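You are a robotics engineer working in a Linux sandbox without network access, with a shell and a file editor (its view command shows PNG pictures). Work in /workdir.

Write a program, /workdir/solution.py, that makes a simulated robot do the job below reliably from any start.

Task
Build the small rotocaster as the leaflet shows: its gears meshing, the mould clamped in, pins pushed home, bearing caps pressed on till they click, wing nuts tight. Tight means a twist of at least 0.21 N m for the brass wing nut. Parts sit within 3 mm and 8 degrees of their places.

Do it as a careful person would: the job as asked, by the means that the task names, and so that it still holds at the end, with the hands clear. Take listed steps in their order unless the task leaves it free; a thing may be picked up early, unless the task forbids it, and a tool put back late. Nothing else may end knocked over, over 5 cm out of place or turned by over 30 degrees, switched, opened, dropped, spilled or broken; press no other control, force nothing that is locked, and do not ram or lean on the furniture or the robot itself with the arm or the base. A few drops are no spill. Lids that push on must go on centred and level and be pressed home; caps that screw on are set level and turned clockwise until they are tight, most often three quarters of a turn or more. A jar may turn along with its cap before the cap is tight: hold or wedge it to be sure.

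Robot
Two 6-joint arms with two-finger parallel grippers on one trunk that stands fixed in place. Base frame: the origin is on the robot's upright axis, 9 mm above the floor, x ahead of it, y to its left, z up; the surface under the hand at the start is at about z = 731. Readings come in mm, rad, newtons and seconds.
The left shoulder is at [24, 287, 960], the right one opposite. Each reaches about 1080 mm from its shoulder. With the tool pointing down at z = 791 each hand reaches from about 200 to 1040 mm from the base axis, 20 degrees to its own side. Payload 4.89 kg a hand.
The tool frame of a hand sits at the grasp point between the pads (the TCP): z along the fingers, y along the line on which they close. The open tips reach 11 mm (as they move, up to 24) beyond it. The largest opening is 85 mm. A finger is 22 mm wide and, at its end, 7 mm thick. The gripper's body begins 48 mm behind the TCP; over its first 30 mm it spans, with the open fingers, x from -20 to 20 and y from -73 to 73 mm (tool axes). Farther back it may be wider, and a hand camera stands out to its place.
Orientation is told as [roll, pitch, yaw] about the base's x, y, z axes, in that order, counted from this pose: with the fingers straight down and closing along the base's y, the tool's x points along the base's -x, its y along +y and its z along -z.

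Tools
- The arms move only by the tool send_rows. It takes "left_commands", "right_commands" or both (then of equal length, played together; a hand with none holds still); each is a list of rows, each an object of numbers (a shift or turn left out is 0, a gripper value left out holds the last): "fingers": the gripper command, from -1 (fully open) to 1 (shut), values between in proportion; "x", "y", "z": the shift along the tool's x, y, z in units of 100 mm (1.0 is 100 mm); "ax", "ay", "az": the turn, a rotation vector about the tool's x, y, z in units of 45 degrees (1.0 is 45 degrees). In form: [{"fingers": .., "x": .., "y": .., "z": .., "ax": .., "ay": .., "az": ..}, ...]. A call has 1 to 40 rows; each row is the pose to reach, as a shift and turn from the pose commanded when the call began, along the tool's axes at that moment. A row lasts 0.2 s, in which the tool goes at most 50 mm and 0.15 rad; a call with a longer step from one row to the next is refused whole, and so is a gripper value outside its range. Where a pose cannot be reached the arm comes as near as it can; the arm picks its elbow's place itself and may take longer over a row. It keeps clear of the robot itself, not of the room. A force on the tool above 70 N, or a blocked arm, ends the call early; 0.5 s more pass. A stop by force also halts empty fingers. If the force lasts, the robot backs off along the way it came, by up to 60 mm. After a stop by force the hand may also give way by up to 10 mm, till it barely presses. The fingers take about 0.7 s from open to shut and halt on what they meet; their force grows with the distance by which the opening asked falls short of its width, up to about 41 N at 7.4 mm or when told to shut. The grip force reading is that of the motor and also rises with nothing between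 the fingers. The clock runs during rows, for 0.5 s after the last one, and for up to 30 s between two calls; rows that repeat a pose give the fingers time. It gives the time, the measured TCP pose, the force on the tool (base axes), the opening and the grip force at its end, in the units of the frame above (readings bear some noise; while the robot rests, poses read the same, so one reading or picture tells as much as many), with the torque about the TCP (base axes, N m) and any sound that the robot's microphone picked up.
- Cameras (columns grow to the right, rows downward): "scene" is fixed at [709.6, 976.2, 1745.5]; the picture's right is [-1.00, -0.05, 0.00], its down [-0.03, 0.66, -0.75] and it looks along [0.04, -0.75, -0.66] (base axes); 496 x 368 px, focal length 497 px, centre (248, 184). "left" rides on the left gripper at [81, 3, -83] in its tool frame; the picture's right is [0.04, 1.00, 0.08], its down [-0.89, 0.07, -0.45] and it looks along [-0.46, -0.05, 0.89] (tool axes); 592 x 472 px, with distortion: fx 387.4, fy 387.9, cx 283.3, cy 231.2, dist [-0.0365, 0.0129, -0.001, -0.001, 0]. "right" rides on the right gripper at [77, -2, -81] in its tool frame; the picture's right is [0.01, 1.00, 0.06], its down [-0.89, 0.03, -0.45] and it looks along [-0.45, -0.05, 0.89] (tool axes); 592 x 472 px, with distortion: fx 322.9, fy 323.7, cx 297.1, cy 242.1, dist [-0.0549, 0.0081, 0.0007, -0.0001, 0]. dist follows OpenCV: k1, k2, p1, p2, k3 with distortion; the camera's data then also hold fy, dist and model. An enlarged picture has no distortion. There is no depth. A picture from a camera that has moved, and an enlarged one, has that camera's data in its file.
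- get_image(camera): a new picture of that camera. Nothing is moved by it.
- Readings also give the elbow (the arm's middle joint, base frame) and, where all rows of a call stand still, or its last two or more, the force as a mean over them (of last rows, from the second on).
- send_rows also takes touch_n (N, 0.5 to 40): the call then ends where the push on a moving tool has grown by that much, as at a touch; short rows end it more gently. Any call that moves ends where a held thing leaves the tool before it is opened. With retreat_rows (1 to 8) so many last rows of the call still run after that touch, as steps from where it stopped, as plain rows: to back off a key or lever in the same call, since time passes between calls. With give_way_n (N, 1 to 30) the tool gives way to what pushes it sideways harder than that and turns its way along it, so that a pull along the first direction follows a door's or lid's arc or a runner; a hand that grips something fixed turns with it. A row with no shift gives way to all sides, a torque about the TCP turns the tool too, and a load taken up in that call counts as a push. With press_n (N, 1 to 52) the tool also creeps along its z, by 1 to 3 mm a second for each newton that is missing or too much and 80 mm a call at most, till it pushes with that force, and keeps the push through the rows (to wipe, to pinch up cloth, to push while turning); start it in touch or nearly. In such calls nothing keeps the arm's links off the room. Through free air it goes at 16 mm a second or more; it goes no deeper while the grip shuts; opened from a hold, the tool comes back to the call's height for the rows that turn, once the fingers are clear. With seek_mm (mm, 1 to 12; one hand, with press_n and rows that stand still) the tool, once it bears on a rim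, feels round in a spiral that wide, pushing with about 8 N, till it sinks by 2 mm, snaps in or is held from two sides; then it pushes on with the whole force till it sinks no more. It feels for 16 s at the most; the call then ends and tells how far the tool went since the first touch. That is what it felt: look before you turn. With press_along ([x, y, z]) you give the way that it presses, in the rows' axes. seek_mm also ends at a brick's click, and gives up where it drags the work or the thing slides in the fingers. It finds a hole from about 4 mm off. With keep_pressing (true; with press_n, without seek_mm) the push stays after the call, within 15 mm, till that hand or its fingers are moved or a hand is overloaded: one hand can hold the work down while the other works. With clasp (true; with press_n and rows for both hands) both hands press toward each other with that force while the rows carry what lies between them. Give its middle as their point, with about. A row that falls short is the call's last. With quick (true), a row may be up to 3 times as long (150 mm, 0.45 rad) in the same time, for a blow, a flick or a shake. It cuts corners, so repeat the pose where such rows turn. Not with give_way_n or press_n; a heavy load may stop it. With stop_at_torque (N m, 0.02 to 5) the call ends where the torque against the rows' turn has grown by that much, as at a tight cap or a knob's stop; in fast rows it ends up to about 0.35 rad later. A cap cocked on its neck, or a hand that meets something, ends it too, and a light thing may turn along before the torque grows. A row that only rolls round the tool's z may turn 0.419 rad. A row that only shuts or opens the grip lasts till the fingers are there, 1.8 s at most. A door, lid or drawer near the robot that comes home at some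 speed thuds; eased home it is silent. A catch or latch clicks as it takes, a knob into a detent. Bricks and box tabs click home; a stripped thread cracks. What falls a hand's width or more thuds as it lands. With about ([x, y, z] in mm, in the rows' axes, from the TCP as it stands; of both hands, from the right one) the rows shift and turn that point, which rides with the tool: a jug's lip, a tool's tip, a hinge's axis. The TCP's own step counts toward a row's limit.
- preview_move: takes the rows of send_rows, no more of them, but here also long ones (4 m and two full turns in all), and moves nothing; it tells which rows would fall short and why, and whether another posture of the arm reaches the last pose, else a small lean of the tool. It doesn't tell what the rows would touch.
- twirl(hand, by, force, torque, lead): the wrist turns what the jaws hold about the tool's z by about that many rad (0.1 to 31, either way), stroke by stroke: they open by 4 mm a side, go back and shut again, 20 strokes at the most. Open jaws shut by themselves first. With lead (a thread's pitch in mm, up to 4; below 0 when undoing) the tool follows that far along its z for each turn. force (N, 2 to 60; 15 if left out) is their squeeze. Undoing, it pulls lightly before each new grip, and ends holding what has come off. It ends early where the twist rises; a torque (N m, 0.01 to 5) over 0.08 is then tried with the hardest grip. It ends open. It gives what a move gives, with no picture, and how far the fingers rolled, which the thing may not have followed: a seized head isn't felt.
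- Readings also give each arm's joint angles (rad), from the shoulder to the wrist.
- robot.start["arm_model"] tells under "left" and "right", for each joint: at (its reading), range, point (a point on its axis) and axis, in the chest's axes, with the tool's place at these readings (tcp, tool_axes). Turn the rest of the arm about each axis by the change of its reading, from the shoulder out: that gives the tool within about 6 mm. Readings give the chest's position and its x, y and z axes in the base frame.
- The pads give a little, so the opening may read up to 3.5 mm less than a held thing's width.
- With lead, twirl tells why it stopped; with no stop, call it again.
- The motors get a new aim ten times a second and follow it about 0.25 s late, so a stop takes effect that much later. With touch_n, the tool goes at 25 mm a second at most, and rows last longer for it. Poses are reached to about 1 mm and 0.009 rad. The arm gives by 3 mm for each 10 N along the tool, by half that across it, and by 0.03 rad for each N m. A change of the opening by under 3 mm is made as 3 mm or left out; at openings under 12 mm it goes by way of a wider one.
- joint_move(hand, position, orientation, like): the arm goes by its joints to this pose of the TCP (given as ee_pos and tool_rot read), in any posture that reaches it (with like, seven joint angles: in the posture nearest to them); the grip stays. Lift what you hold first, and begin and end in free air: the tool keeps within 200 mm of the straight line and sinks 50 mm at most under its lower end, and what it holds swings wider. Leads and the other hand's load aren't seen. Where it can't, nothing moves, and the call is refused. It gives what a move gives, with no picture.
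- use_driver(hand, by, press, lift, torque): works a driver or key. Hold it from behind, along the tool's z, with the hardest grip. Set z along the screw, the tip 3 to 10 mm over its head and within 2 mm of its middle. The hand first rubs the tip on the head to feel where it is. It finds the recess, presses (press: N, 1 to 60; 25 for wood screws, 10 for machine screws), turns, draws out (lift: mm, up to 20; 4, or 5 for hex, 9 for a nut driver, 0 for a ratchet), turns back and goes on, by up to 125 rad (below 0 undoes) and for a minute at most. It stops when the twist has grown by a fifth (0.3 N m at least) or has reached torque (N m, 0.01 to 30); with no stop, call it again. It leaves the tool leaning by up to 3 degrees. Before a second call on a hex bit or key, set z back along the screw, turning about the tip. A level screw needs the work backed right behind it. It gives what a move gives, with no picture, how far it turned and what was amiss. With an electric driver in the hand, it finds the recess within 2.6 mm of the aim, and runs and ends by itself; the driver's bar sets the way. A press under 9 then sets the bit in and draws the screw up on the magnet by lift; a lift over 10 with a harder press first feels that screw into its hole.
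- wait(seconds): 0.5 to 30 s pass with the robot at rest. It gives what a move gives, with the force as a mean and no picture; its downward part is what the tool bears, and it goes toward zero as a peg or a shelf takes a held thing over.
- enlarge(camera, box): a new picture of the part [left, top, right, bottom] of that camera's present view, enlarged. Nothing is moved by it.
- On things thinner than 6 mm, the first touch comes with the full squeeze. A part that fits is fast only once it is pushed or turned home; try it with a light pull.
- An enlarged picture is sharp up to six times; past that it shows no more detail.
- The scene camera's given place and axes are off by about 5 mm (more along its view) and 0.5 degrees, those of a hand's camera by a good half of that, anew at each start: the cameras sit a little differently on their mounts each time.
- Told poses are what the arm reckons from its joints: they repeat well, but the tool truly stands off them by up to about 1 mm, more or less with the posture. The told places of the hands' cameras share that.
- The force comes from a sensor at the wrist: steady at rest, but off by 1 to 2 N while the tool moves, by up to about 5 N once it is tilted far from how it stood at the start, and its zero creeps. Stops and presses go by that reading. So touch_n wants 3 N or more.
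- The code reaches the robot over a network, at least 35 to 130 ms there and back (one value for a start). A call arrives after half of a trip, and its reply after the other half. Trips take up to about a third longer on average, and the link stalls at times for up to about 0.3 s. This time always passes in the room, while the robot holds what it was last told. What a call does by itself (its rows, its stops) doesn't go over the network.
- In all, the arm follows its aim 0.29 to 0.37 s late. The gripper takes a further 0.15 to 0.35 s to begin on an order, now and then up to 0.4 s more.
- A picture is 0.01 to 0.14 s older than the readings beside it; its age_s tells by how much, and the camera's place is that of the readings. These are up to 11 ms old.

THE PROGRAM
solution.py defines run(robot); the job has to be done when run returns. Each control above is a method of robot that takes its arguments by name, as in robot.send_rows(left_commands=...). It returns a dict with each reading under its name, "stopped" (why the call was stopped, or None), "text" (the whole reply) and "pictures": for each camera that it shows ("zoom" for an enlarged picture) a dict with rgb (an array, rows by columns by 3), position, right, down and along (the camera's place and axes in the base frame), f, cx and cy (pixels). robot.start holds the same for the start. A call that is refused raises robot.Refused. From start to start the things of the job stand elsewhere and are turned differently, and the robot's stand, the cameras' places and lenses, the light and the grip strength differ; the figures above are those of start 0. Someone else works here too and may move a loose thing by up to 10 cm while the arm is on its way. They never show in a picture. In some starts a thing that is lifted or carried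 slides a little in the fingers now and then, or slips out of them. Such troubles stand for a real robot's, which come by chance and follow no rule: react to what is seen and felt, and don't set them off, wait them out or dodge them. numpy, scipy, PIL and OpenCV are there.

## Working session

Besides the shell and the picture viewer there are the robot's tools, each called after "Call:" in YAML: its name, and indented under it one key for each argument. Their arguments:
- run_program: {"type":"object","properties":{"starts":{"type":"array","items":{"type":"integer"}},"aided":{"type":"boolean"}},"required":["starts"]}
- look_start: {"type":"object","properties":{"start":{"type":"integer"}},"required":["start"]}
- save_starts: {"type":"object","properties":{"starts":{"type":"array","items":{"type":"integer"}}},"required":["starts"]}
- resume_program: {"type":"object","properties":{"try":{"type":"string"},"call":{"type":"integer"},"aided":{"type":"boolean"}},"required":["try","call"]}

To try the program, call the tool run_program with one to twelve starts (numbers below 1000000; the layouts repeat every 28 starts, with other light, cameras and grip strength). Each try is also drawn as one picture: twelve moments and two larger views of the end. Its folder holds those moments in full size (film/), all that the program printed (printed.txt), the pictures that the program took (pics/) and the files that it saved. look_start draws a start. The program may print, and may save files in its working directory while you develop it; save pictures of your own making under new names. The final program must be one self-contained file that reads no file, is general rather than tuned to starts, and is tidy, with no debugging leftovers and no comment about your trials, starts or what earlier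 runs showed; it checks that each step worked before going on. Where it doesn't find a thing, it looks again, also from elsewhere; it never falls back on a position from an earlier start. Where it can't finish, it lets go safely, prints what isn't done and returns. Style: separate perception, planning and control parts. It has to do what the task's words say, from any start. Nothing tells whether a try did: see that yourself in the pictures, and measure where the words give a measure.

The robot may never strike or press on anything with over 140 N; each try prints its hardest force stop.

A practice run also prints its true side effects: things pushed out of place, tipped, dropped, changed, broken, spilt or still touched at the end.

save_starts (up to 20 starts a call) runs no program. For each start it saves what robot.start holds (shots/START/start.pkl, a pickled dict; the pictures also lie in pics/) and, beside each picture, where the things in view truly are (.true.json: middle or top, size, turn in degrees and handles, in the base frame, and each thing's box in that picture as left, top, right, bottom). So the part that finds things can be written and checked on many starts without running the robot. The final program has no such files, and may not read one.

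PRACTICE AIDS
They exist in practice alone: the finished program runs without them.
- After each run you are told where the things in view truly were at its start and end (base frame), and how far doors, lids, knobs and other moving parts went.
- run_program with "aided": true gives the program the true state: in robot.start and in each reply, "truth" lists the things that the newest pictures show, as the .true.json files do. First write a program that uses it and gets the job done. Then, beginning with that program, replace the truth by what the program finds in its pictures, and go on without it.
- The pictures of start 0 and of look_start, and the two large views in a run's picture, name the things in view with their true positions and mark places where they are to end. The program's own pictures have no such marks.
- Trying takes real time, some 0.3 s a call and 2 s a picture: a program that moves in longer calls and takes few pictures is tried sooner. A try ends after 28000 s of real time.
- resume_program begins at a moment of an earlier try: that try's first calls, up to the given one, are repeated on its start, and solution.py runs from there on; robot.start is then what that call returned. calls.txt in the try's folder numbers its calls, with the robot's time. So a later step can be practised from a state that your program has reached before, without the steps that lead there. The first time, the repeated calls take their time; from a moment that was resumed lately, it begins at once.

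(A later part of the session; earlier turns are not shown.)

Call:
run_program:
  starts: [208,209,210,211,212,213,214,215,216,218,219,220]

```text
start 208: the program ran to its end; ended at 1883 s after 1055 calls; force stops 0; side effects: none; picture: runs/053_start208/film.png
truly, at the start (base frame, mm): caster base middle [901.0, -45.0, 774.0], turned -102.0 degrees; caster upright middle [915.0, -302.0, 811.0], turned -37.0 degrees; locking pin middle [636.0, -36.0, 756.0], turned -95.0 degrees; loading rest middle [771.0, -399.0, 803.0], turned 12.0 degrees; caster upright middle [1026.0, -398.0, 811.0], turned 73.0 degrees; locking pin middle [755.0, 60.0, 756.0], turned 133.0 degrees; loading rest middle [831.0, -402.0, 803.0], turned -1.0 degrees; outer frame middle [807.0, 261.0, 764.0], turned -3.0 degrees; inner frame middle [653.0, -388.0, 783.0], turned 2.0 degrees; trial mould middle [679.0, -566.0, 770.0], turned 175.0 degrees; clamp bar middle [619.0, -148.0, 753.0], turned -6.0 degrees; caster crank middle [760.0, 426.0, 758.0], turned 23.0 degrees; long bearing cap middle [703.0, -48.0, 755.0], turned 129.0 degrees; long bearing cap middle [686.0, 83.0, 755.0], turned -179.0 degrees; short bearing cap middle [696.0, -109.0, 755.0], turned 68.0 degrees; short bearing cap middle [886.0, 453.0, 755.0], turned -110.0 degrees
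truly, at the end (base frame, mm): caster base middle [723.0, -101.0, 774.0], turned -90.0 degrees; caster upright middle [724.0, 49.0, 832.0], turned 90.0 degrees; locking pin middle [723.0, 65.0, 787.0], turned 173.0 degrees; loading rest middle [724.0, -49.0, 812.0], turned 90.0 degrees; caster upright middle [722.0, -251.0, 832.0], turned 90.0 degrees; locking pin middle [722.0, -266.0, 787.0], turned 7.0 degrees; loading rest middle [723.0, -153.0, 812.0], turned 90.0 degrees; outer frame middle [711.0, -91.0, 886.0], turned 90.0 degrees; inner frame middle [709.0, -102.0, 905.0], turned 89.0 degrees; trial mould middle [722.0, -98.0, 898.0], turned 89.0 degrees; clamp bar middle [724.0, -102.0, 928.0], turned -92.0 degrees; caster crank middle [756.0, 89.0, 877.0], turned 179.0 degrees; long bearing cap middle [722.0, -251.0, 895.0], turned 89.0 degrees; long bearing cap middle [724.0, 49.0, 895.0], turned 90.0 degrees; short bearing cap middle [798.0, -102.0, 901.0], turned 90.0 degrees; short bearing cap middle [649.0, -101.0, 901.0], turned -90.0 degrees
Once more: the pin has slipped out of the fingers.
Once more: the wing nut isn't where it was.
Once more: the wing nut isn't home.
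Once more: the wing nut isn't home.
The rotocaster is built.

start 209: the program ran to its end; ended at 1667 s after 824 calls; force stops 0; side effects: none; picture: runs/053_start209/film.png
truly, at the start (base frame, mm): caster base middle [869.0, -34.0, 774.0], turned -95.0 degrees; caster upright middle [979.0, -493.0, 808.0], turned 10.0 degrees; locking pin middle [648.0, 123.0, 757.0], turned -87.0 degrees; loading rest middle [749.0, -443.0, 800.0], turned -16.0 degrees; caster upright middle [918.0, -264.0, 808.0], turned 154.0 degrees; locking pin middle [705.0, 120.0, 757.0], turned 20.0 degrees; loading rest middle [843.0, -421.0, 800.0], turned 11.0 degrees; outer frame middle [794.0, 283.0, 765.0], turned -7.0 degrees; inner frame middle [632.0, -339.0, 782.0], turned -11.0 degrees; trial mould middle [1092.0, -329.0, 770.0], turned 10.0 degrees; clamp bar middle [628.0, -113.0, 755.0], turned -57.0 degrees; caster crank middle [840.0, 426.0, 759.0], turned 19.0 degrees; long bearing cap middle [722.0, -137.0, 756.0], turned -107.0 degrees; long bearing cap middle [666.0, 41.0, 756.0], turned 21.0 degrees; short bearing cap middle [732.0, -75.0, 756.0], turned 143.0 degrees; short bearing cap middle [739.0, 0.0, 756.0], turned 95.0 degrees
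truly, at the end (base frame, mm): caster base middle [766.0, -73.0, 774.0], turned -106.0 degrees; caster upright middle [730.0, -203.0, 826.0], turned 74.0 degrees; locking pin middle [726.0, -217.0, 786.0], turned -24.0 degrees; loading rest middle [753.0, -118.0, 808.0], turned -106.0 degrees; caster upright middle [803.0, 58.0, 826.0], turned -106.0 degrees; locking pin middle [806.0, 71.0, 786.0], turned -23.0 degrees; loading rest middle [779.0, -27.0, 808.0], turned 74.0 degrees; outer frame middle [759.0, -60.0, 875.0], turned 74.0 degrees; inner frame middle [756.0, -68.0, 892.0], turned 74.0 degrees; trial mould middle [768.0, -68.0, 886.0], turned 74.0 degrees; clamp bar middle [768.0, -73.0, 913.0], turned -106.0 degrees; caster crank middle [840.0, 426.0, 759.0], turned 19.0 degrees; long bearing cap middle [730.0, -203.0, 884.0], turned -106.0 degrees; long bearing cap middle [803.0, 58.0, 884.0], turned -105.0 degrees; short bearing cap middle [832.0, -90.0, 889.0], turned 74.0 degrees; short bearing cap middle [702.0, -54.0, 889.0], turned 75.0 degrees
Once more: the fingers didn't close properly on the short cap.
Once more: the pin wasn't seen in its seat.
Once more: the wing nut isn't home.
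Once more: the fingers didn't close properly on the wing nut.
Once more: the fingers didn't close properly on the wing nut.
Once more: the fingers didn't close properly on the wing nut.
Once more: the fingers didn't close properly on the wing nut.
Once more: the fingers didn't close properly on the wing nut.
Once more: the fingers didn't close properly on the wing nut.
Once more: the fingers didn't close properly on the wing nut.
Once more: the fingers didn't close properly on the wing nut.
Once more: the fingers didn't close properly on the wing nut.
Once more: the fingers didn't close properly on the wing nut.
Stopped: the fingers didn't close properly on the wing nut.
Not done: tighten a wing nut, tighten a wing nut, fit the crank, check the machine.

start 210: the program ran to its end; ended at 2049 s after 1230 calls; force stops 0; side effects: none; picture: runs/053_start210/film.png
truly, at the start (base frame, mm): caster base middle [890.0, -36.0, 765.0], turned -73.0 degrees; caster upright middle [729.0, -116.0, 803.0], turned -136.0 degrees; locking pin middle [709.0, 33.0, 746.0], turned -106.0 degrees; loading rest middle [901.0, -436.0, 794.0], turned -4.0 degrees; caster upright middle [922.0, -261.0, 803.0], turned -92.0 degrees; locking pin middle [648.0, 88.0, 746.0], turned -103.0 degrees; loading rest middle [987.0, -392.0, 794.0], turned -5.0 degrees; outer frame middle [762.0, 253.0, 755.0], turned -166.0 degrees; inner frame middle [762.0, -372.0, 774.0], turned -82.0 degrees; trial mould middle [829.0, -573.0, 761.0], turned -179.0 degrees; clamp bar middle [650.0, -170.0, 743.0], turned 24.0 degrees; caster crank middle [791.0, 405.0, 749.0], turned 43.0 degrees; long bearing cap middle [659.0, -38.0, 745.0], turned -164.0 degrees; long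 bearing cap middle [742.0, -44.0, 745.0], turned 102.0 degrees; short bearing cap middle [843.0, 484.0, 745.0], turned 3.0 degrees; short bearing cap middle [762.0, -262.0, 745.0], turned 5.0 degrees
truly, at the end (base frame, mm): caster base middle [743.0, -50.0, 765.0], turned -84.0 degrees; caster upright middle [759.0, -200.0, 824.0], turned -84.0 degrees; locking pin middle [760.0, -216.0, 778.0], turned -167.0 degrees; loading rest middle [738.0, 2.0, 803.0], turned 96.0 degrees; caster upright middle [728.0, 101.0, 824.0], turned -84.0 degrees; locking pin middle [726.0, 117.0, 778.0], turned -3.0 degrees; loading rest middle [749.0, -102.0, 803.0], turned -84.0 degrees; outer frame middle [730.0, -41.0, 878.0], turned 96.0 degrees; inner frame middle [730.0, -52.0, 897.0], turned 96.0 degrees; trial mould middle [743.0, -47.0, 890.0], turned 95.0 degrees; clamp bar middle [743.0, -52.0, 921.0], turned 95.0 degrees; caster crank middle [755.0, 145.0, 869.0], turned -174.0 degrees; long bearing cap middle [759.0, -200.0, 888.0], turned 96.0 degrees; long bearing cap middle [728.0, 101.0, 888.0], turned 95.0 degrees; short bearing cap middle [668.0, -58.0, 894.0], turned -84.0 degrees; short bearing cap middle [818.0, -43.0, 894.0], turned -85.0 degrees
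Once more: the wing nut isn't where it was.
Once more: the wing nut isn't home.
The rotocaster is built.

start 211: the program ran to its end; ended at 1746 s after 924 calls; force stops 0; side effects: none; picture: runs/053_start211/film.png
truly, at the start (base frame, mm): caster base middle [838.0, 25.0, 770.0], turned -86.0 degrees; caster upright middle [893.0, -174.0, 807.0], turned -91.0 degrees; locking pin middle [616.0, 165.0, 751.0], turned -116.0 degrees; loading rest middle [816.0, -318.0, 798.0], turned -1.0 degrees; caster upright middle [941.0, -306.0, 807.0], turned -17.0 degrees; locking pin middle [629.0, 53.0, 751.0], turned -96.0 degrees; loading rest middle [870.0, -303.0, 798.0], turned 9.0 degrees; outer frame middle [792.0, 316.0, 759.0], turned 1.0 degrees; inner frame middle [669.0, -312.0, 779.0], turned -18.0 degrees; trial mould middle [734.0, -461.0, 766.0], turned -69.0 degrees; clamp bar middle [608.0, -60.0, 748.0], turned -11.0 degrees; caster crank middle [932.0, 506.0, 753.0], turned 44.0 degrees; long bearing cap middle [669.0, -53.0, 750.0], turned -16.0 degrees; long bearing cap middle [675.0, 37.0, 750.0], turned 10.0 degrees; short bearing cap middle [659.0, 163.0, 750.0], turned 45.0 degrees; short bearing cap middle [694.0, -103.0, 750.0], turned 33.0 degrees
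truly, at the end (base frame, mm): caster base middle [702.0, 24.0, 770.0], turned -84.0 degrees; caster upright middle [716.0, -125.0, 827.0], turned -84.0 degrees; locking pin middle [718.0, -141.0, 783.0], turned -1.0 degrees; loading rest middle [707.0, -28.0, 807.0], turned 96.0 degrees; caster upright middle [688.0, 172.0, 827.0], turned 95.0 degrees; locking pin middle [686.0, 188.0, 783.0], turned -167.0 degrees; loading rest middle [697.0, 75.0, 807.0], turned 96.0 degrees; outer frame middle [689.0, 32.0, 881.0], turned 95.0 degrees; inner frame middle [688.0, 22.0, 900.0], turned 95.0 degrees; trial mould middle [701.0, 27.0, 893.0], turned 96.0 degrees; clamp bar middle [700.0, 24.0, 923.0], turned -85.0 degrees; caster crank middle [714.0, 215.0, 872.0], turned -174.0 degrees; long bearing cap middle [688.0, 172.0, 890.0], turned 95.0 degrees; long bearing cap middle [716.0, -125.0, 890.0], turned -84.0 degrees; short bearing cap middle [628.0, 15.0, 896.0], turned 95.0 degrees; short bearing cap middle [775.0, 30.0, 896.0], turned 95.0 degrees
Once more: the wing nut isn't home.
Once more: the wing nut isn't home.
The rotocaster is built.

start 212: the program ran to its end; ended at 2146 s after 1316 calls; force stops 0; side effects: none; picture: runs/053_start212/film.png
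truly, at the start (base frame, mm): caster base middle [960.0, -136.0, 773.0], turned 94.0 degrees; caster upright middle [816.0, -429.0, 806.0], turned 166.0 degrees; locking pin middle [695.0, -18.0, 756.0], turned -98.0 degrees; loading rest middle [955.0, -433.0, 798.0], turned 20.0 degrees; caster upright middle [785.0, -178.0, 806.0], turned 3.0 degrees; locking pin middle [655.0, -11.0, 756.0], turned -95.0 degrees; loading rest middle [889.0, -391.0, 798.0], turned -15.0 degrees; outer frame middle [857.0, 207.0, 763.0], turned -11.0 degrees; inner frame middle [723.0, -371.0, 781.0], turned -2.0 degrees; trial mould middle [907.0, -586.0, 769.0], turned 96.0 degrees; clamp bar middle [713.0, -179.0, 753.0], turned 28.0 degrees; caster crank middle [804.0, 360.0, 758.0], turned 68.0 degrees; long bearing cap middle [771.0, 11.0, 755.0], turned 94.0 degrees; long bearing cap middle [747.0, -84.0, 755.0], turned -135.0 degrees; short bearing cap middle [641.0, -114.0, 755.0], turned 104.0 degrees; short bearing cap middle [661.0, -191.0, 755.0], turned -81.0 degrees
truly, at the end (base frame, mm): caster base middle [781.0, -102.0, 773.0], turned 91.0 degrees; caster upright middle [780.0, 32.0, 825.0], turned -90.0 degrees; locking pin middle [780.0, 48.0, 784.0], turned 9.0 degrees; loading rest middle [782.0, -149.0, 807.0], turned 91.0 degrees; caster upright middle [783.0, -237.0, 825.0], turned 91.0 degrees; locking pin middle [783.0, -252.0, 784.0], turned 8.0 degrees; loading rest middle [781.0, -55.0, 807.0], turned -89.0 degrees; outer frame middle [770.0, -95.0, 873.0], turned 91.0 degrees; inner frame middle [768.0, -105.0, 890.0], turned 91.0 degrees; trial mould middle [780.0, -101.0, 884.0], turned 91.0 degrees; clamp bar middle [781.0, -105.0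, 911.0], turned 89.0 degrees; caster crank middle [807.0, 68.0, 865.0], turned -179.0 degrees; long bearing cap middle [783.0, -238.0, 882.0], turned -90.0 degrees; long bearing cap middle [780.0, 32.0, 882.0], turned 91.0 degrees; short bearing cap middle [714.0, -105.0, 887.0], turned 90.0 degrees; short bearing cap middle [848.0, -103.0, 887.0], turned -89.0 degrees
Once more: the pin has shifted.
Once more: the upright has slipped out of the fingers.
Once more: the rest isn't home.
Once more: the wing nut isn't home.
Once more: the wing nut isn't home.
The rotocaster is built.

start 213: the program ran to its end; ended at 2144 s after 1108 calls; force stops 0; side effects: none; picture: runs/053_start213/film.png
truly, at the start (base frame, mm): caster base middle [934.0, 93.0, 761.0], turned 94.0 degrees; caster upright middle [787.0, 0.0, 798.0], turned -143.0 degrees; locking pin middle [679.0, 208.0, 742.0], turned -95.0 degrees; loading rest middle [890.0, -281.0, 789.0], turned -14.0 degrees; caster upright middle [877.0, -117.0, 798.0], turned -75.0 degrees; locking pin middle [674.0, 86.0, 742.0], turned -87.0 degrees; loading rest middle [981.0, -325.0, 789.0], turned 9.0 degrees; outer frame middle [821.0, 403.0, 750.0], turned -6.0 degrees; inner frame middle [770.0, -227.0, 770.0], turned 14.0 degrees; trial mould middle [783.0, -406.0, 756.0], turned -99.0 degrees; clamp bar middle [704.0, -27.0, 739.0], turned 164.0 degrees; caster crank middle [887.0, 558.0, 744.0], turned 97.0 degrees; long bearing cap middle [733.0, 114.0, 741.0], turned 20.0 degrees; long bearing cap middle [956.0, -180.0, 741.0], turned 6.0 degrees; short bearing cap middle [788.0, 129.0, 741.0], turned -125.0 degrees; short bearing cap middle [788.0, 639.0, 741.0], turned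 171.0 degrees
truly, at the end (base frame, mm): caster base middle [787.0, -73.0, 761.0], turned 96.0 degrees; caster upright middle [772.0, 77.0, 819.0], turned -84.0 degrees; locking pin middle [771.0, 92.0, 774.0], turned 177.0 degrees; loading rest middle [782.0, -20.0, 798.0], turned -84.0 degrees; caster upright middle [801.0, -222.0, 819.0], turned -85.0 degrees; locking pin middle [803.0, -238.0, 774.0], turned 178.0 degrees; loading rest middle [792.0, -124.0, 798.0], turned 95.0 degrees; outer frame middle [773.0, -63.0, 873.0], turned 96.0 degrees; inner frame middle [772.0, -74.0, 892.0], turned 96.0 degrees; trial mould middle [785.0, -69.0, 885.0], turned 95.0 degrees; clamp bar middle [785.0, -74.0, 915.0], turned 95.0 degrees; caster crank middle [799.0, 122.0, 864.0], turned -174.0 degrees; long bearing cap middle [772.0, 77.0, 882.0], turned -84.0 degrees; long bearing cap middle [801.0, -222.0, 882.0], turned -85.0 degrees; short bearing cap middle [861.0, -65.0, 888.0], turned -84.0 degrees; short bearing cap middle [712.0, -80.0, 888.0], turned 96.0 degrees
Once more: the wing nut has slid too far in the fingers.
Once more: the wing nut isn't where it was.
Once more: the wing nut isn't home.
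Once more: the wing nut isn't home.
The rotocaster is built.

start 214: the program ran to its end; ended at 1796 s after 1087 calls; force stops 0; side effects: none; picture: runs/053_start214/film.png
truly, at the start (base frame, mm): caster base middle [905.0, -64.0, 767.0], turned -88.0 degrees; caster upright middle [670.0, -584.0, 801.0], turned 161.0 degrees; locking pin middle [638.0, 37.0, 750.0], turned -100.0 degrees; loading rest middle [982.0, -329.0, 793.0], turned 12.0 degrees; caster upright middle [743.0, -145.0, 801.0], turned 134.0 degrees; locking pin middle [745.0, -212.0, 750.0], turned -91.0 degrees; loading rest middle [851.0, -513.0, 793.0], turned -8.0 degrees; outer frame middle [816.0, 219.0, 758.0], turned 12.0 degrees; inner frame middle [721.0, -367.0, 776.0], turned 137.0 degrees; trial mould middle [785.0, -665.0, 764.0], turned 5.0 degrees; clamp bar middle [663.0, -170.0, 748.0], turned 6.0 degrees; caster crank middle [826.0, 405.0, 752.0], turned 5.0 degrees; long bearing cap middle [676.0, -49.0, 749.0], turned 0.0 degrees; long bearing cap middle [726.0, -43.0, 749.0], turned -153.0 degrees; short bearing cap middle [644.0, -66.0, 749.0], turned 91.0 degrees; short bearing cap middle [688.0, 61.0, 749.0], turned -79.0 degrees
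truly, at the end (base frame, mm): caster base middle [764.0, -150.0, 767.0], turned -91.0 degrees; caster upright middle [768.0, -13.0, 820.0], turned -91.0 degrees; locking pin middle [768.0, 1.0, 779.0], turned 171.0 degrees; loading rest middle [763.0, -197.0, 802.0], turned 89.0 degrees; caster upright middle [762.0, -286.0, 820.0], turned 89.0 degrees; locking pin middle [761.0, -300.0, 779.0], turned 6.0 degrees; loading rest middle [765.0, -102.0, 802.0], turned 89.0 degrees; outer frame middle [754.0, -139.0, 869.0], turned 88.0 degrees; inner frame middle [752.0, -148.0, 887.0], turned 88.0 degrees; trial mould middle [765.0, -144.0, 880.0], turned 88.0 degrees; clamp bar middle [764.0, -149.0, 907.0], turned 87.0 degrees; caster crank middle [798.0, 25.0, 861.0], turned 178.0 degrees; long bearing cap middle [768.0, -13.0, 878.0], turned -91.0 degrees; long bearing cap middle [762.0, -287.0, 878.0], turned -91.0 degrees; short bearing cap middle [697.0, -147.0, 883.0], turned 88.0 degrees; short bearing cap middle [833.0, -150.0, 883.0], turned -92.0 degrees
Once more: the fingers didn't close properly on the pin.
Once more: the wing nut isn't home.
Once more: the wing nut isn't home.
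The rotocaster is built.

start 215: the program ran to its end; ended at 2173 s after 1325 calls; force stops 0; side effects: none; picture: runs/053_start215/film.png
truly, at the start (base frame, mm): caster base middle [925.0, 161.0, 775.0], turned -87.0 degrees; caster upright middle [986.0, -106.0, 811.0], turned 158.0 degrees; locking pin middle [747.0, 265.0, 757.0], turned 19.0 degrees; loading rest middle [810.0, -167.0, 802.0], turned 1.0 degrees; caster upright middle [833.0, -302.0, 811.0], turned -29.0 degrees; locking pin middle [738.0, 706.0, 757.0], turned 156.0 degrees; loading rest middle [979.0, -230.0, 802.0], turned -23.0 degrees; outer frame middle [833.0, 453.0, 765.0], turned 3.0 degrees; inner frame middle [679.0, -118.0, 783.0], turned -2.0 degrees; trial mould middle [1092.0, -189.0, 771.0], turned 63.0 degrees; clamp bar middle [715.0, 90.0, 754.0], turned 64.0 degrees; caster crank middle [989.0, 594.0, 759.0], turned 16.0 degrees; long bearing cap middle [673.0, 316.0, 756.0], turned -175.0 degrees; long bearing cap middle [669.0, 171.0, 756.0], turned 16.0 degrees; short bearing cap middle [645.0, 401.0, 756.0], turned -78.0 degrees; short bearing cap middle [757.0, 202.0, 756.0], turned 94.0 degrees
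truly, at the end (base frame, mm): caster base middle [742.0, 100.0, 775.0], turned -95.0 degrees; caster upright middle [729.0, -44.0, 831.0], turned -95.0 degrees; locking pin middle [728.0, -59.0, 787.0], turned -176.0 degrees; loading rest middle [746.0, 150.0, 811.0], turned -95.0 degrees; locking pin middle [756.0, 259.0, 787.0], turned -14.0 degrees; outer frame middle [730.0, 112.0, 882.0], turned 85.0 degrees; trial mould middle [741.0, 105.0, 895.0], turned 84.0 degrees; clamp bar middle [741.0, 101.0, 924.0], turned -97.0 degrees; caster crank middle [787.0, 283.0, 874.0], turned 175.0 degrees; long bearing cap middle [755.0, 245.0, 893.0], turned -95.0 degrees; long bearing cap middle [729.0, -44.0, 892.0], turned -95.0 degrees; short bearing cap middle [813.0, 95.0, 898.0], turned -95.0 degrees; short bearing cap middle [669.0, 108.0, 898.0], turned 85.0 degrees; brass wing nut middle [693.0, 106.0, 937.0], turned -145.0 degrees; brass wing nut middle [787.0, 97.0, 938.0], turned -128.0 degrees
Once more: the wing nut isn't home.
The rotocaster is built.

start 216: the program ran to its end; ended at 1787 s after 1016 calls; force stops 0; side effects: none; picture: runs/053_start216/film.png
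truly, at the start (base frame, mm): caster base middle [943.0, -76.0, 765.0], turned 84.0 degrees; caster upright middle [768.0, -593.0, 803.0], turned -143.0 degrees; locking pin middle [681.0, 87.0, 747.0], turned -116.0 degrees; loading rest middle [901.0, -476.0, 794.0], turned -2.0 degrees; caster upright middle [783.0, -290.0, 803.0], turned -15.0 degrees; locking pin middle [681.0, -43.0, 747.0], turned -48.0 degrees; loading rest middle [957.0, -432.0, 794.0], turned 6.0 degrees; outer frame middle [839.0, 233.0, 755.0], turned 3.0 degrees; inner frame middle [772.0, -441.0, 775.0], turned 106.0 degrees; trial mould middle [1042.0, -391.0, 761.0], turned -30.0 degrees; clamp bar middle [694.0, -159.0, 743.0], turned 3.0 degrees; caster crank middle [810.0, 412.0, 749.0], turned 60.0 degrees; long bearing cap middle [662.0, 462.0, 746.0], turned -25.0 degrees; long bearing cap middle [740.0, -77.0, 746.0], turned -11.0 degrees; short bearing cap middle [643.0, -130.0, 746.0], turned 97.0 degrees; short bearing cap middle [739.0, 360.0, 746.0], turned -3.0 degrees
truly, at the end (base frame, mm): caster base middle [761.0, -72.0, 765.0], turned 95.0 degrees; caster upright middle [748.0, 79.0, 824.0], turned -85.0 degrees; locking pin middle [747.0, 95.0, 778.0], turned 178.0 degrees; loading rest middle [757.0, -20.0, 803.0], turned 95.0 degrees; caster upright middle [774.0, -223.0, 824.0], turned -85.0 degrees; locking pin middle [775.0, -239.0, 778.0], turned 11.0 degrees; loading rest middle [765.0, -124.0, 803.0], turned 95.0 degrees; outer frame middle [748.0, -62.0, 878.0], turned 95.0 degrees; inner frame middle [748.0, -73.0, 898.0], turned 95.0 degrees; trial mould middle [762.0, -68.0, 891.0], turned 95.0 degrees; clamp bar middle [762.0, -72.0, 921.0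], turned -86.0 degrees; caster crank middle [776.0, 123.0, 870.0], turned -175.0 degrees; long bearing cap middle [748.0, 79.0, 888.0], turned -85.0 degrees; long bearing cap middle [774.0, -222.0, 888.0], turned -85.0 degrees; short bearing cap middle [686.0, -78.0, 894.0], turned 95.0 degrees; short bearing cap middle [836.0, -66.0, 894.0], turned -85.0 degrees
Once more: the wing nut isn't home.
Once more: the wing nut isn't home.
The rotocaster is built.

start 218: the program ran to its end; ended at 1909 s after 1134 calls; force stops 0; side effects: none; picture: runs/053_start218/film.png
truly, at the start (base frame, mm): caster base middle [836.0, -17.0, 763.0], turned -96.0 degrees; caster upright middle [713.0, -250.0, 797.0], turned 147.0 degrees; locking pin middle [618.0, 80.0, 747.0], turned -78.0 degrees; loading rest middle [826.0, -434.0, 789.0], turned 13.0 degrees; caster upright middle [984.0, -480.0, 797.0], turned -70.0 degrees; locking pin middle [989.0, -130.0, 747.0], turned -79.0 degrees; loading rest middle [966.0, -314.0, 789.0], turned 25.0 degrees; outer frame middle [762.0, 257.0, 754.0], turned 10.0 degrees; inner frame middle [703.0, -411.0, 772.0], turned -5.0 degrees; trial mould middle [778.0, -567.0, 760.0], turned -123.0 degrees; clamp bar middle [635.0, -205.0, 744.0], turned 16.0 degrees; caster crank middle [921.0, 419.0, 748.0], turned 46.0 degrees; long bearing cap middle [739.0, 532.0, 746.0], turned 80.0 degrees; long bearing cap middle [687.0, -119.0, 746.0], turned -95.0 degrees; short bearing cap middle [672.0, -40.0, 746.0], turned -112.0 degrees; short bearing cap middle [620.0, -52.0, 746.0], turned 66.0 degrees
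truly, at the end (base frame, mm): caster base middle [781.0, -49.0, 763.0], turned -100.0 degrees; caster upright middle [803.0, 86.0, 816.0], turned -100.0 degrees; locking pin middle [756.0, -196.0, 775.0], turned 179.0 degrees; loading rest middle [789.0, -2.0, 798.0], turned 80.0 degrees; caster upright middle [758.0, -182.0, 816.0], turned -100.0 degrees; locking pin middle [806.0, 100.0, 775.0], turned 177.0 degrees; loading rest middle [772.0, -95.0, 798.0], turned 80.0 degrees; outer frame middle [771.0, -38.0, 865.0], turned 80.0 degrees; inner frame middle [768.0, -46.0, 882.0], turned 80.0 degrees; trial mould middle [781.0, -46.0, 876.0], turned 80.0 degrees; clamp bar middle [780.0, -50.0, 903.0], turned 80.0 degrees; caster crank middle [837.0, 118.0, 857.0], turned 170.0 degrees; long bearing cap middle [803.0, 86.0, 873.0], turned -100.0 degrees; long bearing cap middle [758.0, -182.0, 873.0], turned -100.0 degrees; short bearing cap middle [714.0, -38.0, 879.0], turned 80.0 degrees; short bearing cap middle [847.0, -60.0, 879.0], turned 81.0 degrees
Once more: the fingers didn't close properly on the wing nut.
Once more: the wing nut isn't home.
Once more: the wing nut isn't home.
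The rotocaster is built.

start 219: the program ran to its end; ended at 1925 s after 1169 calls; force stops 0; side effects: none; picture: runs/053_start219/film.png
truly, at the start (base frame, mm): caster base middle [925.0, 243.0, 767.0], turned -95.0 degrees; caster upright middle [1048.0, -20.0, 802.0], turned -46.0 degrees; locking pin middle [649.0, 256.0, 749.0], turned 108.0 degrees; loading rest middle [854.0, -149.0, 794.0], turned 9.0 degrees; caster upright middle [840.0, -285.0, 802.0], turned 123.0 degrees; locking pin middle [754.0, 414.0, 749.0], turned -134.0 degrees; loading rest middle [927.0, -128.0, 794.0], turned 13.0 degrees; outer frame middle [837.0, 561.0, 757.0], turned -1.0 degrees; inner frame middle [715.0, -18.0, 775.0], turned -6.0 degrees; trial mould middle [754.0, -150.0, 763.0], turned 30.0 degrees; clamp bar middle [696.0, 114.0, 746.0], turned 115.0 degrees; caster crank middle [973.0, 749.0, 751.0], turned -12.0 degrees; long bearing cap middle [754.0, 266.0, 748.0], turned 6.0 degrees; long bearing cap middle [632.0, 411.0, 748.0], turned -164.0 degrees; short bearing cap middle [677.0, 390.0, 748.0], turned 76.0 degrees; short bearing cap middle [724.0, 773.0, 748.0], turned 43.0 degrees
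truly, at the end (base frame, mm): caster base middle [748.0, 150.0, 767.0], turned -89.0 degrees; caster upright middle [750.0, 5.0, 822.0], turned -89.0 degrees; locking pin middle [751.0, -9.0, 779.0], turned -172.0 degrees; loading rest middle [748.0, 100.0, 803.0], turned -89.0 degrees; caster upright middle [744.0, 295.0, 822.0], turned -89.0 degrees; locking pin middle [744.0, 310.0, 779.0], turned -6.0 degrees; loading rest middle [746.0, 200.0, 803.0], turned 91.0 degrees; outer frame middle [735.0, 159.0, 874.0], turned 91.0 degrees; inner frame middle [733.0, 149.0, 893.0], turned 91.0 degrees; trial mould middle [746.0, 152.0, 886.0], turned 91.0 degrees; clamp bar middle [746.0, 148.0, 915.0], turned 90.0 degrees; caster crank middle [773.0, 334.0, 866.0], turned -179.0 degrees; long bearing cap middle [750.0, 5.0, 884.0], turned -89.0 degrees; long bearing cap middle [744.0, 295.0, 884.0], turned 91.0 degrees; short bearing cap middle [819.0, 151.0, 889.0], turned 92.0 degrees; short bearing cap middle [675.0, 148.0, 889.0], turned 91.0 degrees
The rotocaster is built.

start 220: the program ran to its end; ended at 2274 s after 1260 calls; force stops 0; side effects: none; picture: runs/053_start220/film.png
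truly, at the start (base frame, mm): caster base middle [883.0, 171.0, 758.0], turned -88.0 degrees; caster upright middle [1002.0, -69.0, 796.0], turned 47.0 degrees; locking pin middle [641.0, 313.0, 739.0], turned -87.0 degrees; loading rest middle [843.0, -164.0, 787.0], turned -24.0 degrees; caster upright middle [793.0, -315.0, 796.0], turned -84.0 degrees; locking pin middle [688.0, 247.0, 739.0], turned -90.0 degrees; loading rest middle [927.0, -177.0, 787.0], turned -13.0 degrees; outer frame middle [825.0, 484.0, 748.0], turned 2.0 degrees; inner frame middle [709.0, -120.0, 767.0], turned 138.0 degrees; trial mould middle [674.0, -323.0, 754.0], turned 95.0 degrees; clamp bar middle [657.0, 51.0, 736.0], turned 17.0 degrees; caster crank middle [953.0, 650.0, 741.0], turned 40.0 degrees; long bearing cap middle [733.0, 283.0, 738.0], turned -179.0 degrees; long bearing cap middle [860.0, -48.0, 738.0], turned 91.0 degrees; short bearing cap middle [681.0, 650.0, 738.0], turned -130.0 degrees; short bearing cap middle [727.0, 215.0, 738.0], turned 94.0 degrees
truly, at the end (base frame, mm): caster base middle [743.0, 100.0, 758.0], turned -85.0 degrees; caster upright middle [755.0, -50.0, 816.0], turned 95.0 degrees; locking pin middle [729.0, 266.0, 771.0], turned 178.0 degrees; locking pin middle [757.0, -67.0, 771.0], turned 178.0 degrees; loading rest middle [747.0, 48.0, 796.0], turned -85.0 degrees; outer frame middle [729.0, 110.0, 870.0], turned 95.0 degrees; inner frame middle [728.0, 99.0, 890.0], turned 95.0 degrees; trial mould middle [741.0, 103.0, 883.0], turned 94.0 degrees; clamp bar middle [742.0, 99.0, 913.0], turned -86.0 degrees; caster crank middle [757.0, 294.0, 862.0], turned -175.0 degrees; long bearing cap middle [730.0, 251.0,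 880.0], turned -85.0 degrees; long bearing cap middle [755.0, -50.0, 880.0], turned 95.0 degrees; short bearing cap middle [817.0, 106.0, 886.0], turned -85.0 degrees; short bearing cap middle [667.0, 94.0, 886.0], turned 95.0 degrees; brass wing nut middle [790.0, 104.0, 927.0], turned -165.0 degrees; brass wing nut middle [693.0, 96.0, 927.0], turned -97.0 degrees
Once more: the fingers didn't close properly on the long cap.
Once more: the long cap doesn't click.
Once more: the long cap doesn't click.
Once more: the wing nut isn't home.
Once more: the wing nut isn't home.
The rotocaster is built.
```

```bash
cd /workdir; ls runs/053_start209; tail -75 runs/053_start209/calls.txt | awk '{printf "%s:%s ", $1, $4}'; ls runs/053_start209/pics | tail -30 | tr '\n' ' '; sed -n '/def run_down/,$p' src/70_*.py | head -120; grep -n "def " src/70_*.py
```

```text
calls.txt
film
film.png
pics
printed.txt
solution.py
750:send_rows 751:send_rows 752:send_rows 753:enlarge 754:enlarge 755:send_rows 756:send_rows 757:send_rows 758:send_rows 759:send_rows 760:send_rows 761:enlarge 762:send_rows 763:send_rows 764:send_rows 765:send_rows 766:send_rows 767:enlarge 768:enlarge 769:send_rows 770:send_rows 771:send_rows 772:send_rows 773:send_rows 774:send_rows 775:enlarge 776:send_rows 777:send_rows 778:send_rows 779:send_rows 780:send_rows 781:enlarge 782:enlarge 783:send_rows 784:send_rows 785:send_rows 786:send_rows 787:send_rows 788:send_rows 789:enlarge 790:send_rows 791:send_rows 792:send_rows 793:send_rows 794:send_rows 795:enlarge 796:enlarge 797:send_rows 798:send_rows 799:send_rows 800:send_rows 801:send_rows 802:send_rows 803:enlarge 804:send_rows 805:send_rows 806:send_rows 807:send_rows 808:send_rows 809:enlarge 810:enlarge 811:send_rows 812:send_rows 813:send_rows 814:send_rows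 815:send_rows 816:send_rows 817:enlarge 818:send_rows 819:send_rows 820:send_rows 821:send_rows 822:send_rows 823:send_rows 824:send_rows 810_zoom.json 810_zoom.png 811_zoom.json 811_zoom.png 818_zoom.json 818_zoom.png 824_zoom.json 824_zoom.png 825_zoom.json 825_zoom.png 833_zoom.json 833_zoom.png 839_zoom.json 839_zoom.png 840_zoom.json 840_zoom.png 847_zoom.json 847_zoom.png 853_zoom.json 853_zoom.png 854_zoom.json 854_zoom.png 862_zoom.json 862_zoom.png 868_zoom.json 868_zoom.png 869_zoom.json 869_zoom.png 876_zoom.json 876_zoom.png 17:    def reach_for(self, transfer):
29:    def grip(self, transfer):
42:    def carry(self, transfer, lead):
53:    def back_off(self, arm):
57:    def release(self, arm, opening):
63:    def set_down(self, arm, station):
74:    def move_aside(self, transfer):
79:    def put_away(self, arm):
86:    def free_hands(self):
97:    def slide(self, transfer):
109:    def wipe(self, transfer):
127:    def watch(self, arm, part, seat):
133:    def measure(self, arm, part, seat):
142:    def home(self, arm, seat):
146:    def line_up(self, arm, seat):
167:    def touching(self, arm, station, outward, force=None):
181:    def braced(self, transfer):
186:    def enter(self, arm, seat, home, may_seek):
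206:    def make_fast(self, arm, seat, home):
223:    def click(self, arm, home, way):
237:    def screw(self, arm, seat, angle):
266:    def tighten(self, arm):
277:    def check_seated(self, arm, part, seat, leeway=1):
291:    def insert(self, transfer, may_seek):
304:    def fit_in(self, transfer):
317:    def finish(self, transfer):
330:    def ease_over(self, transfer, way):
342:    def turn_tight(self, transfer):
```

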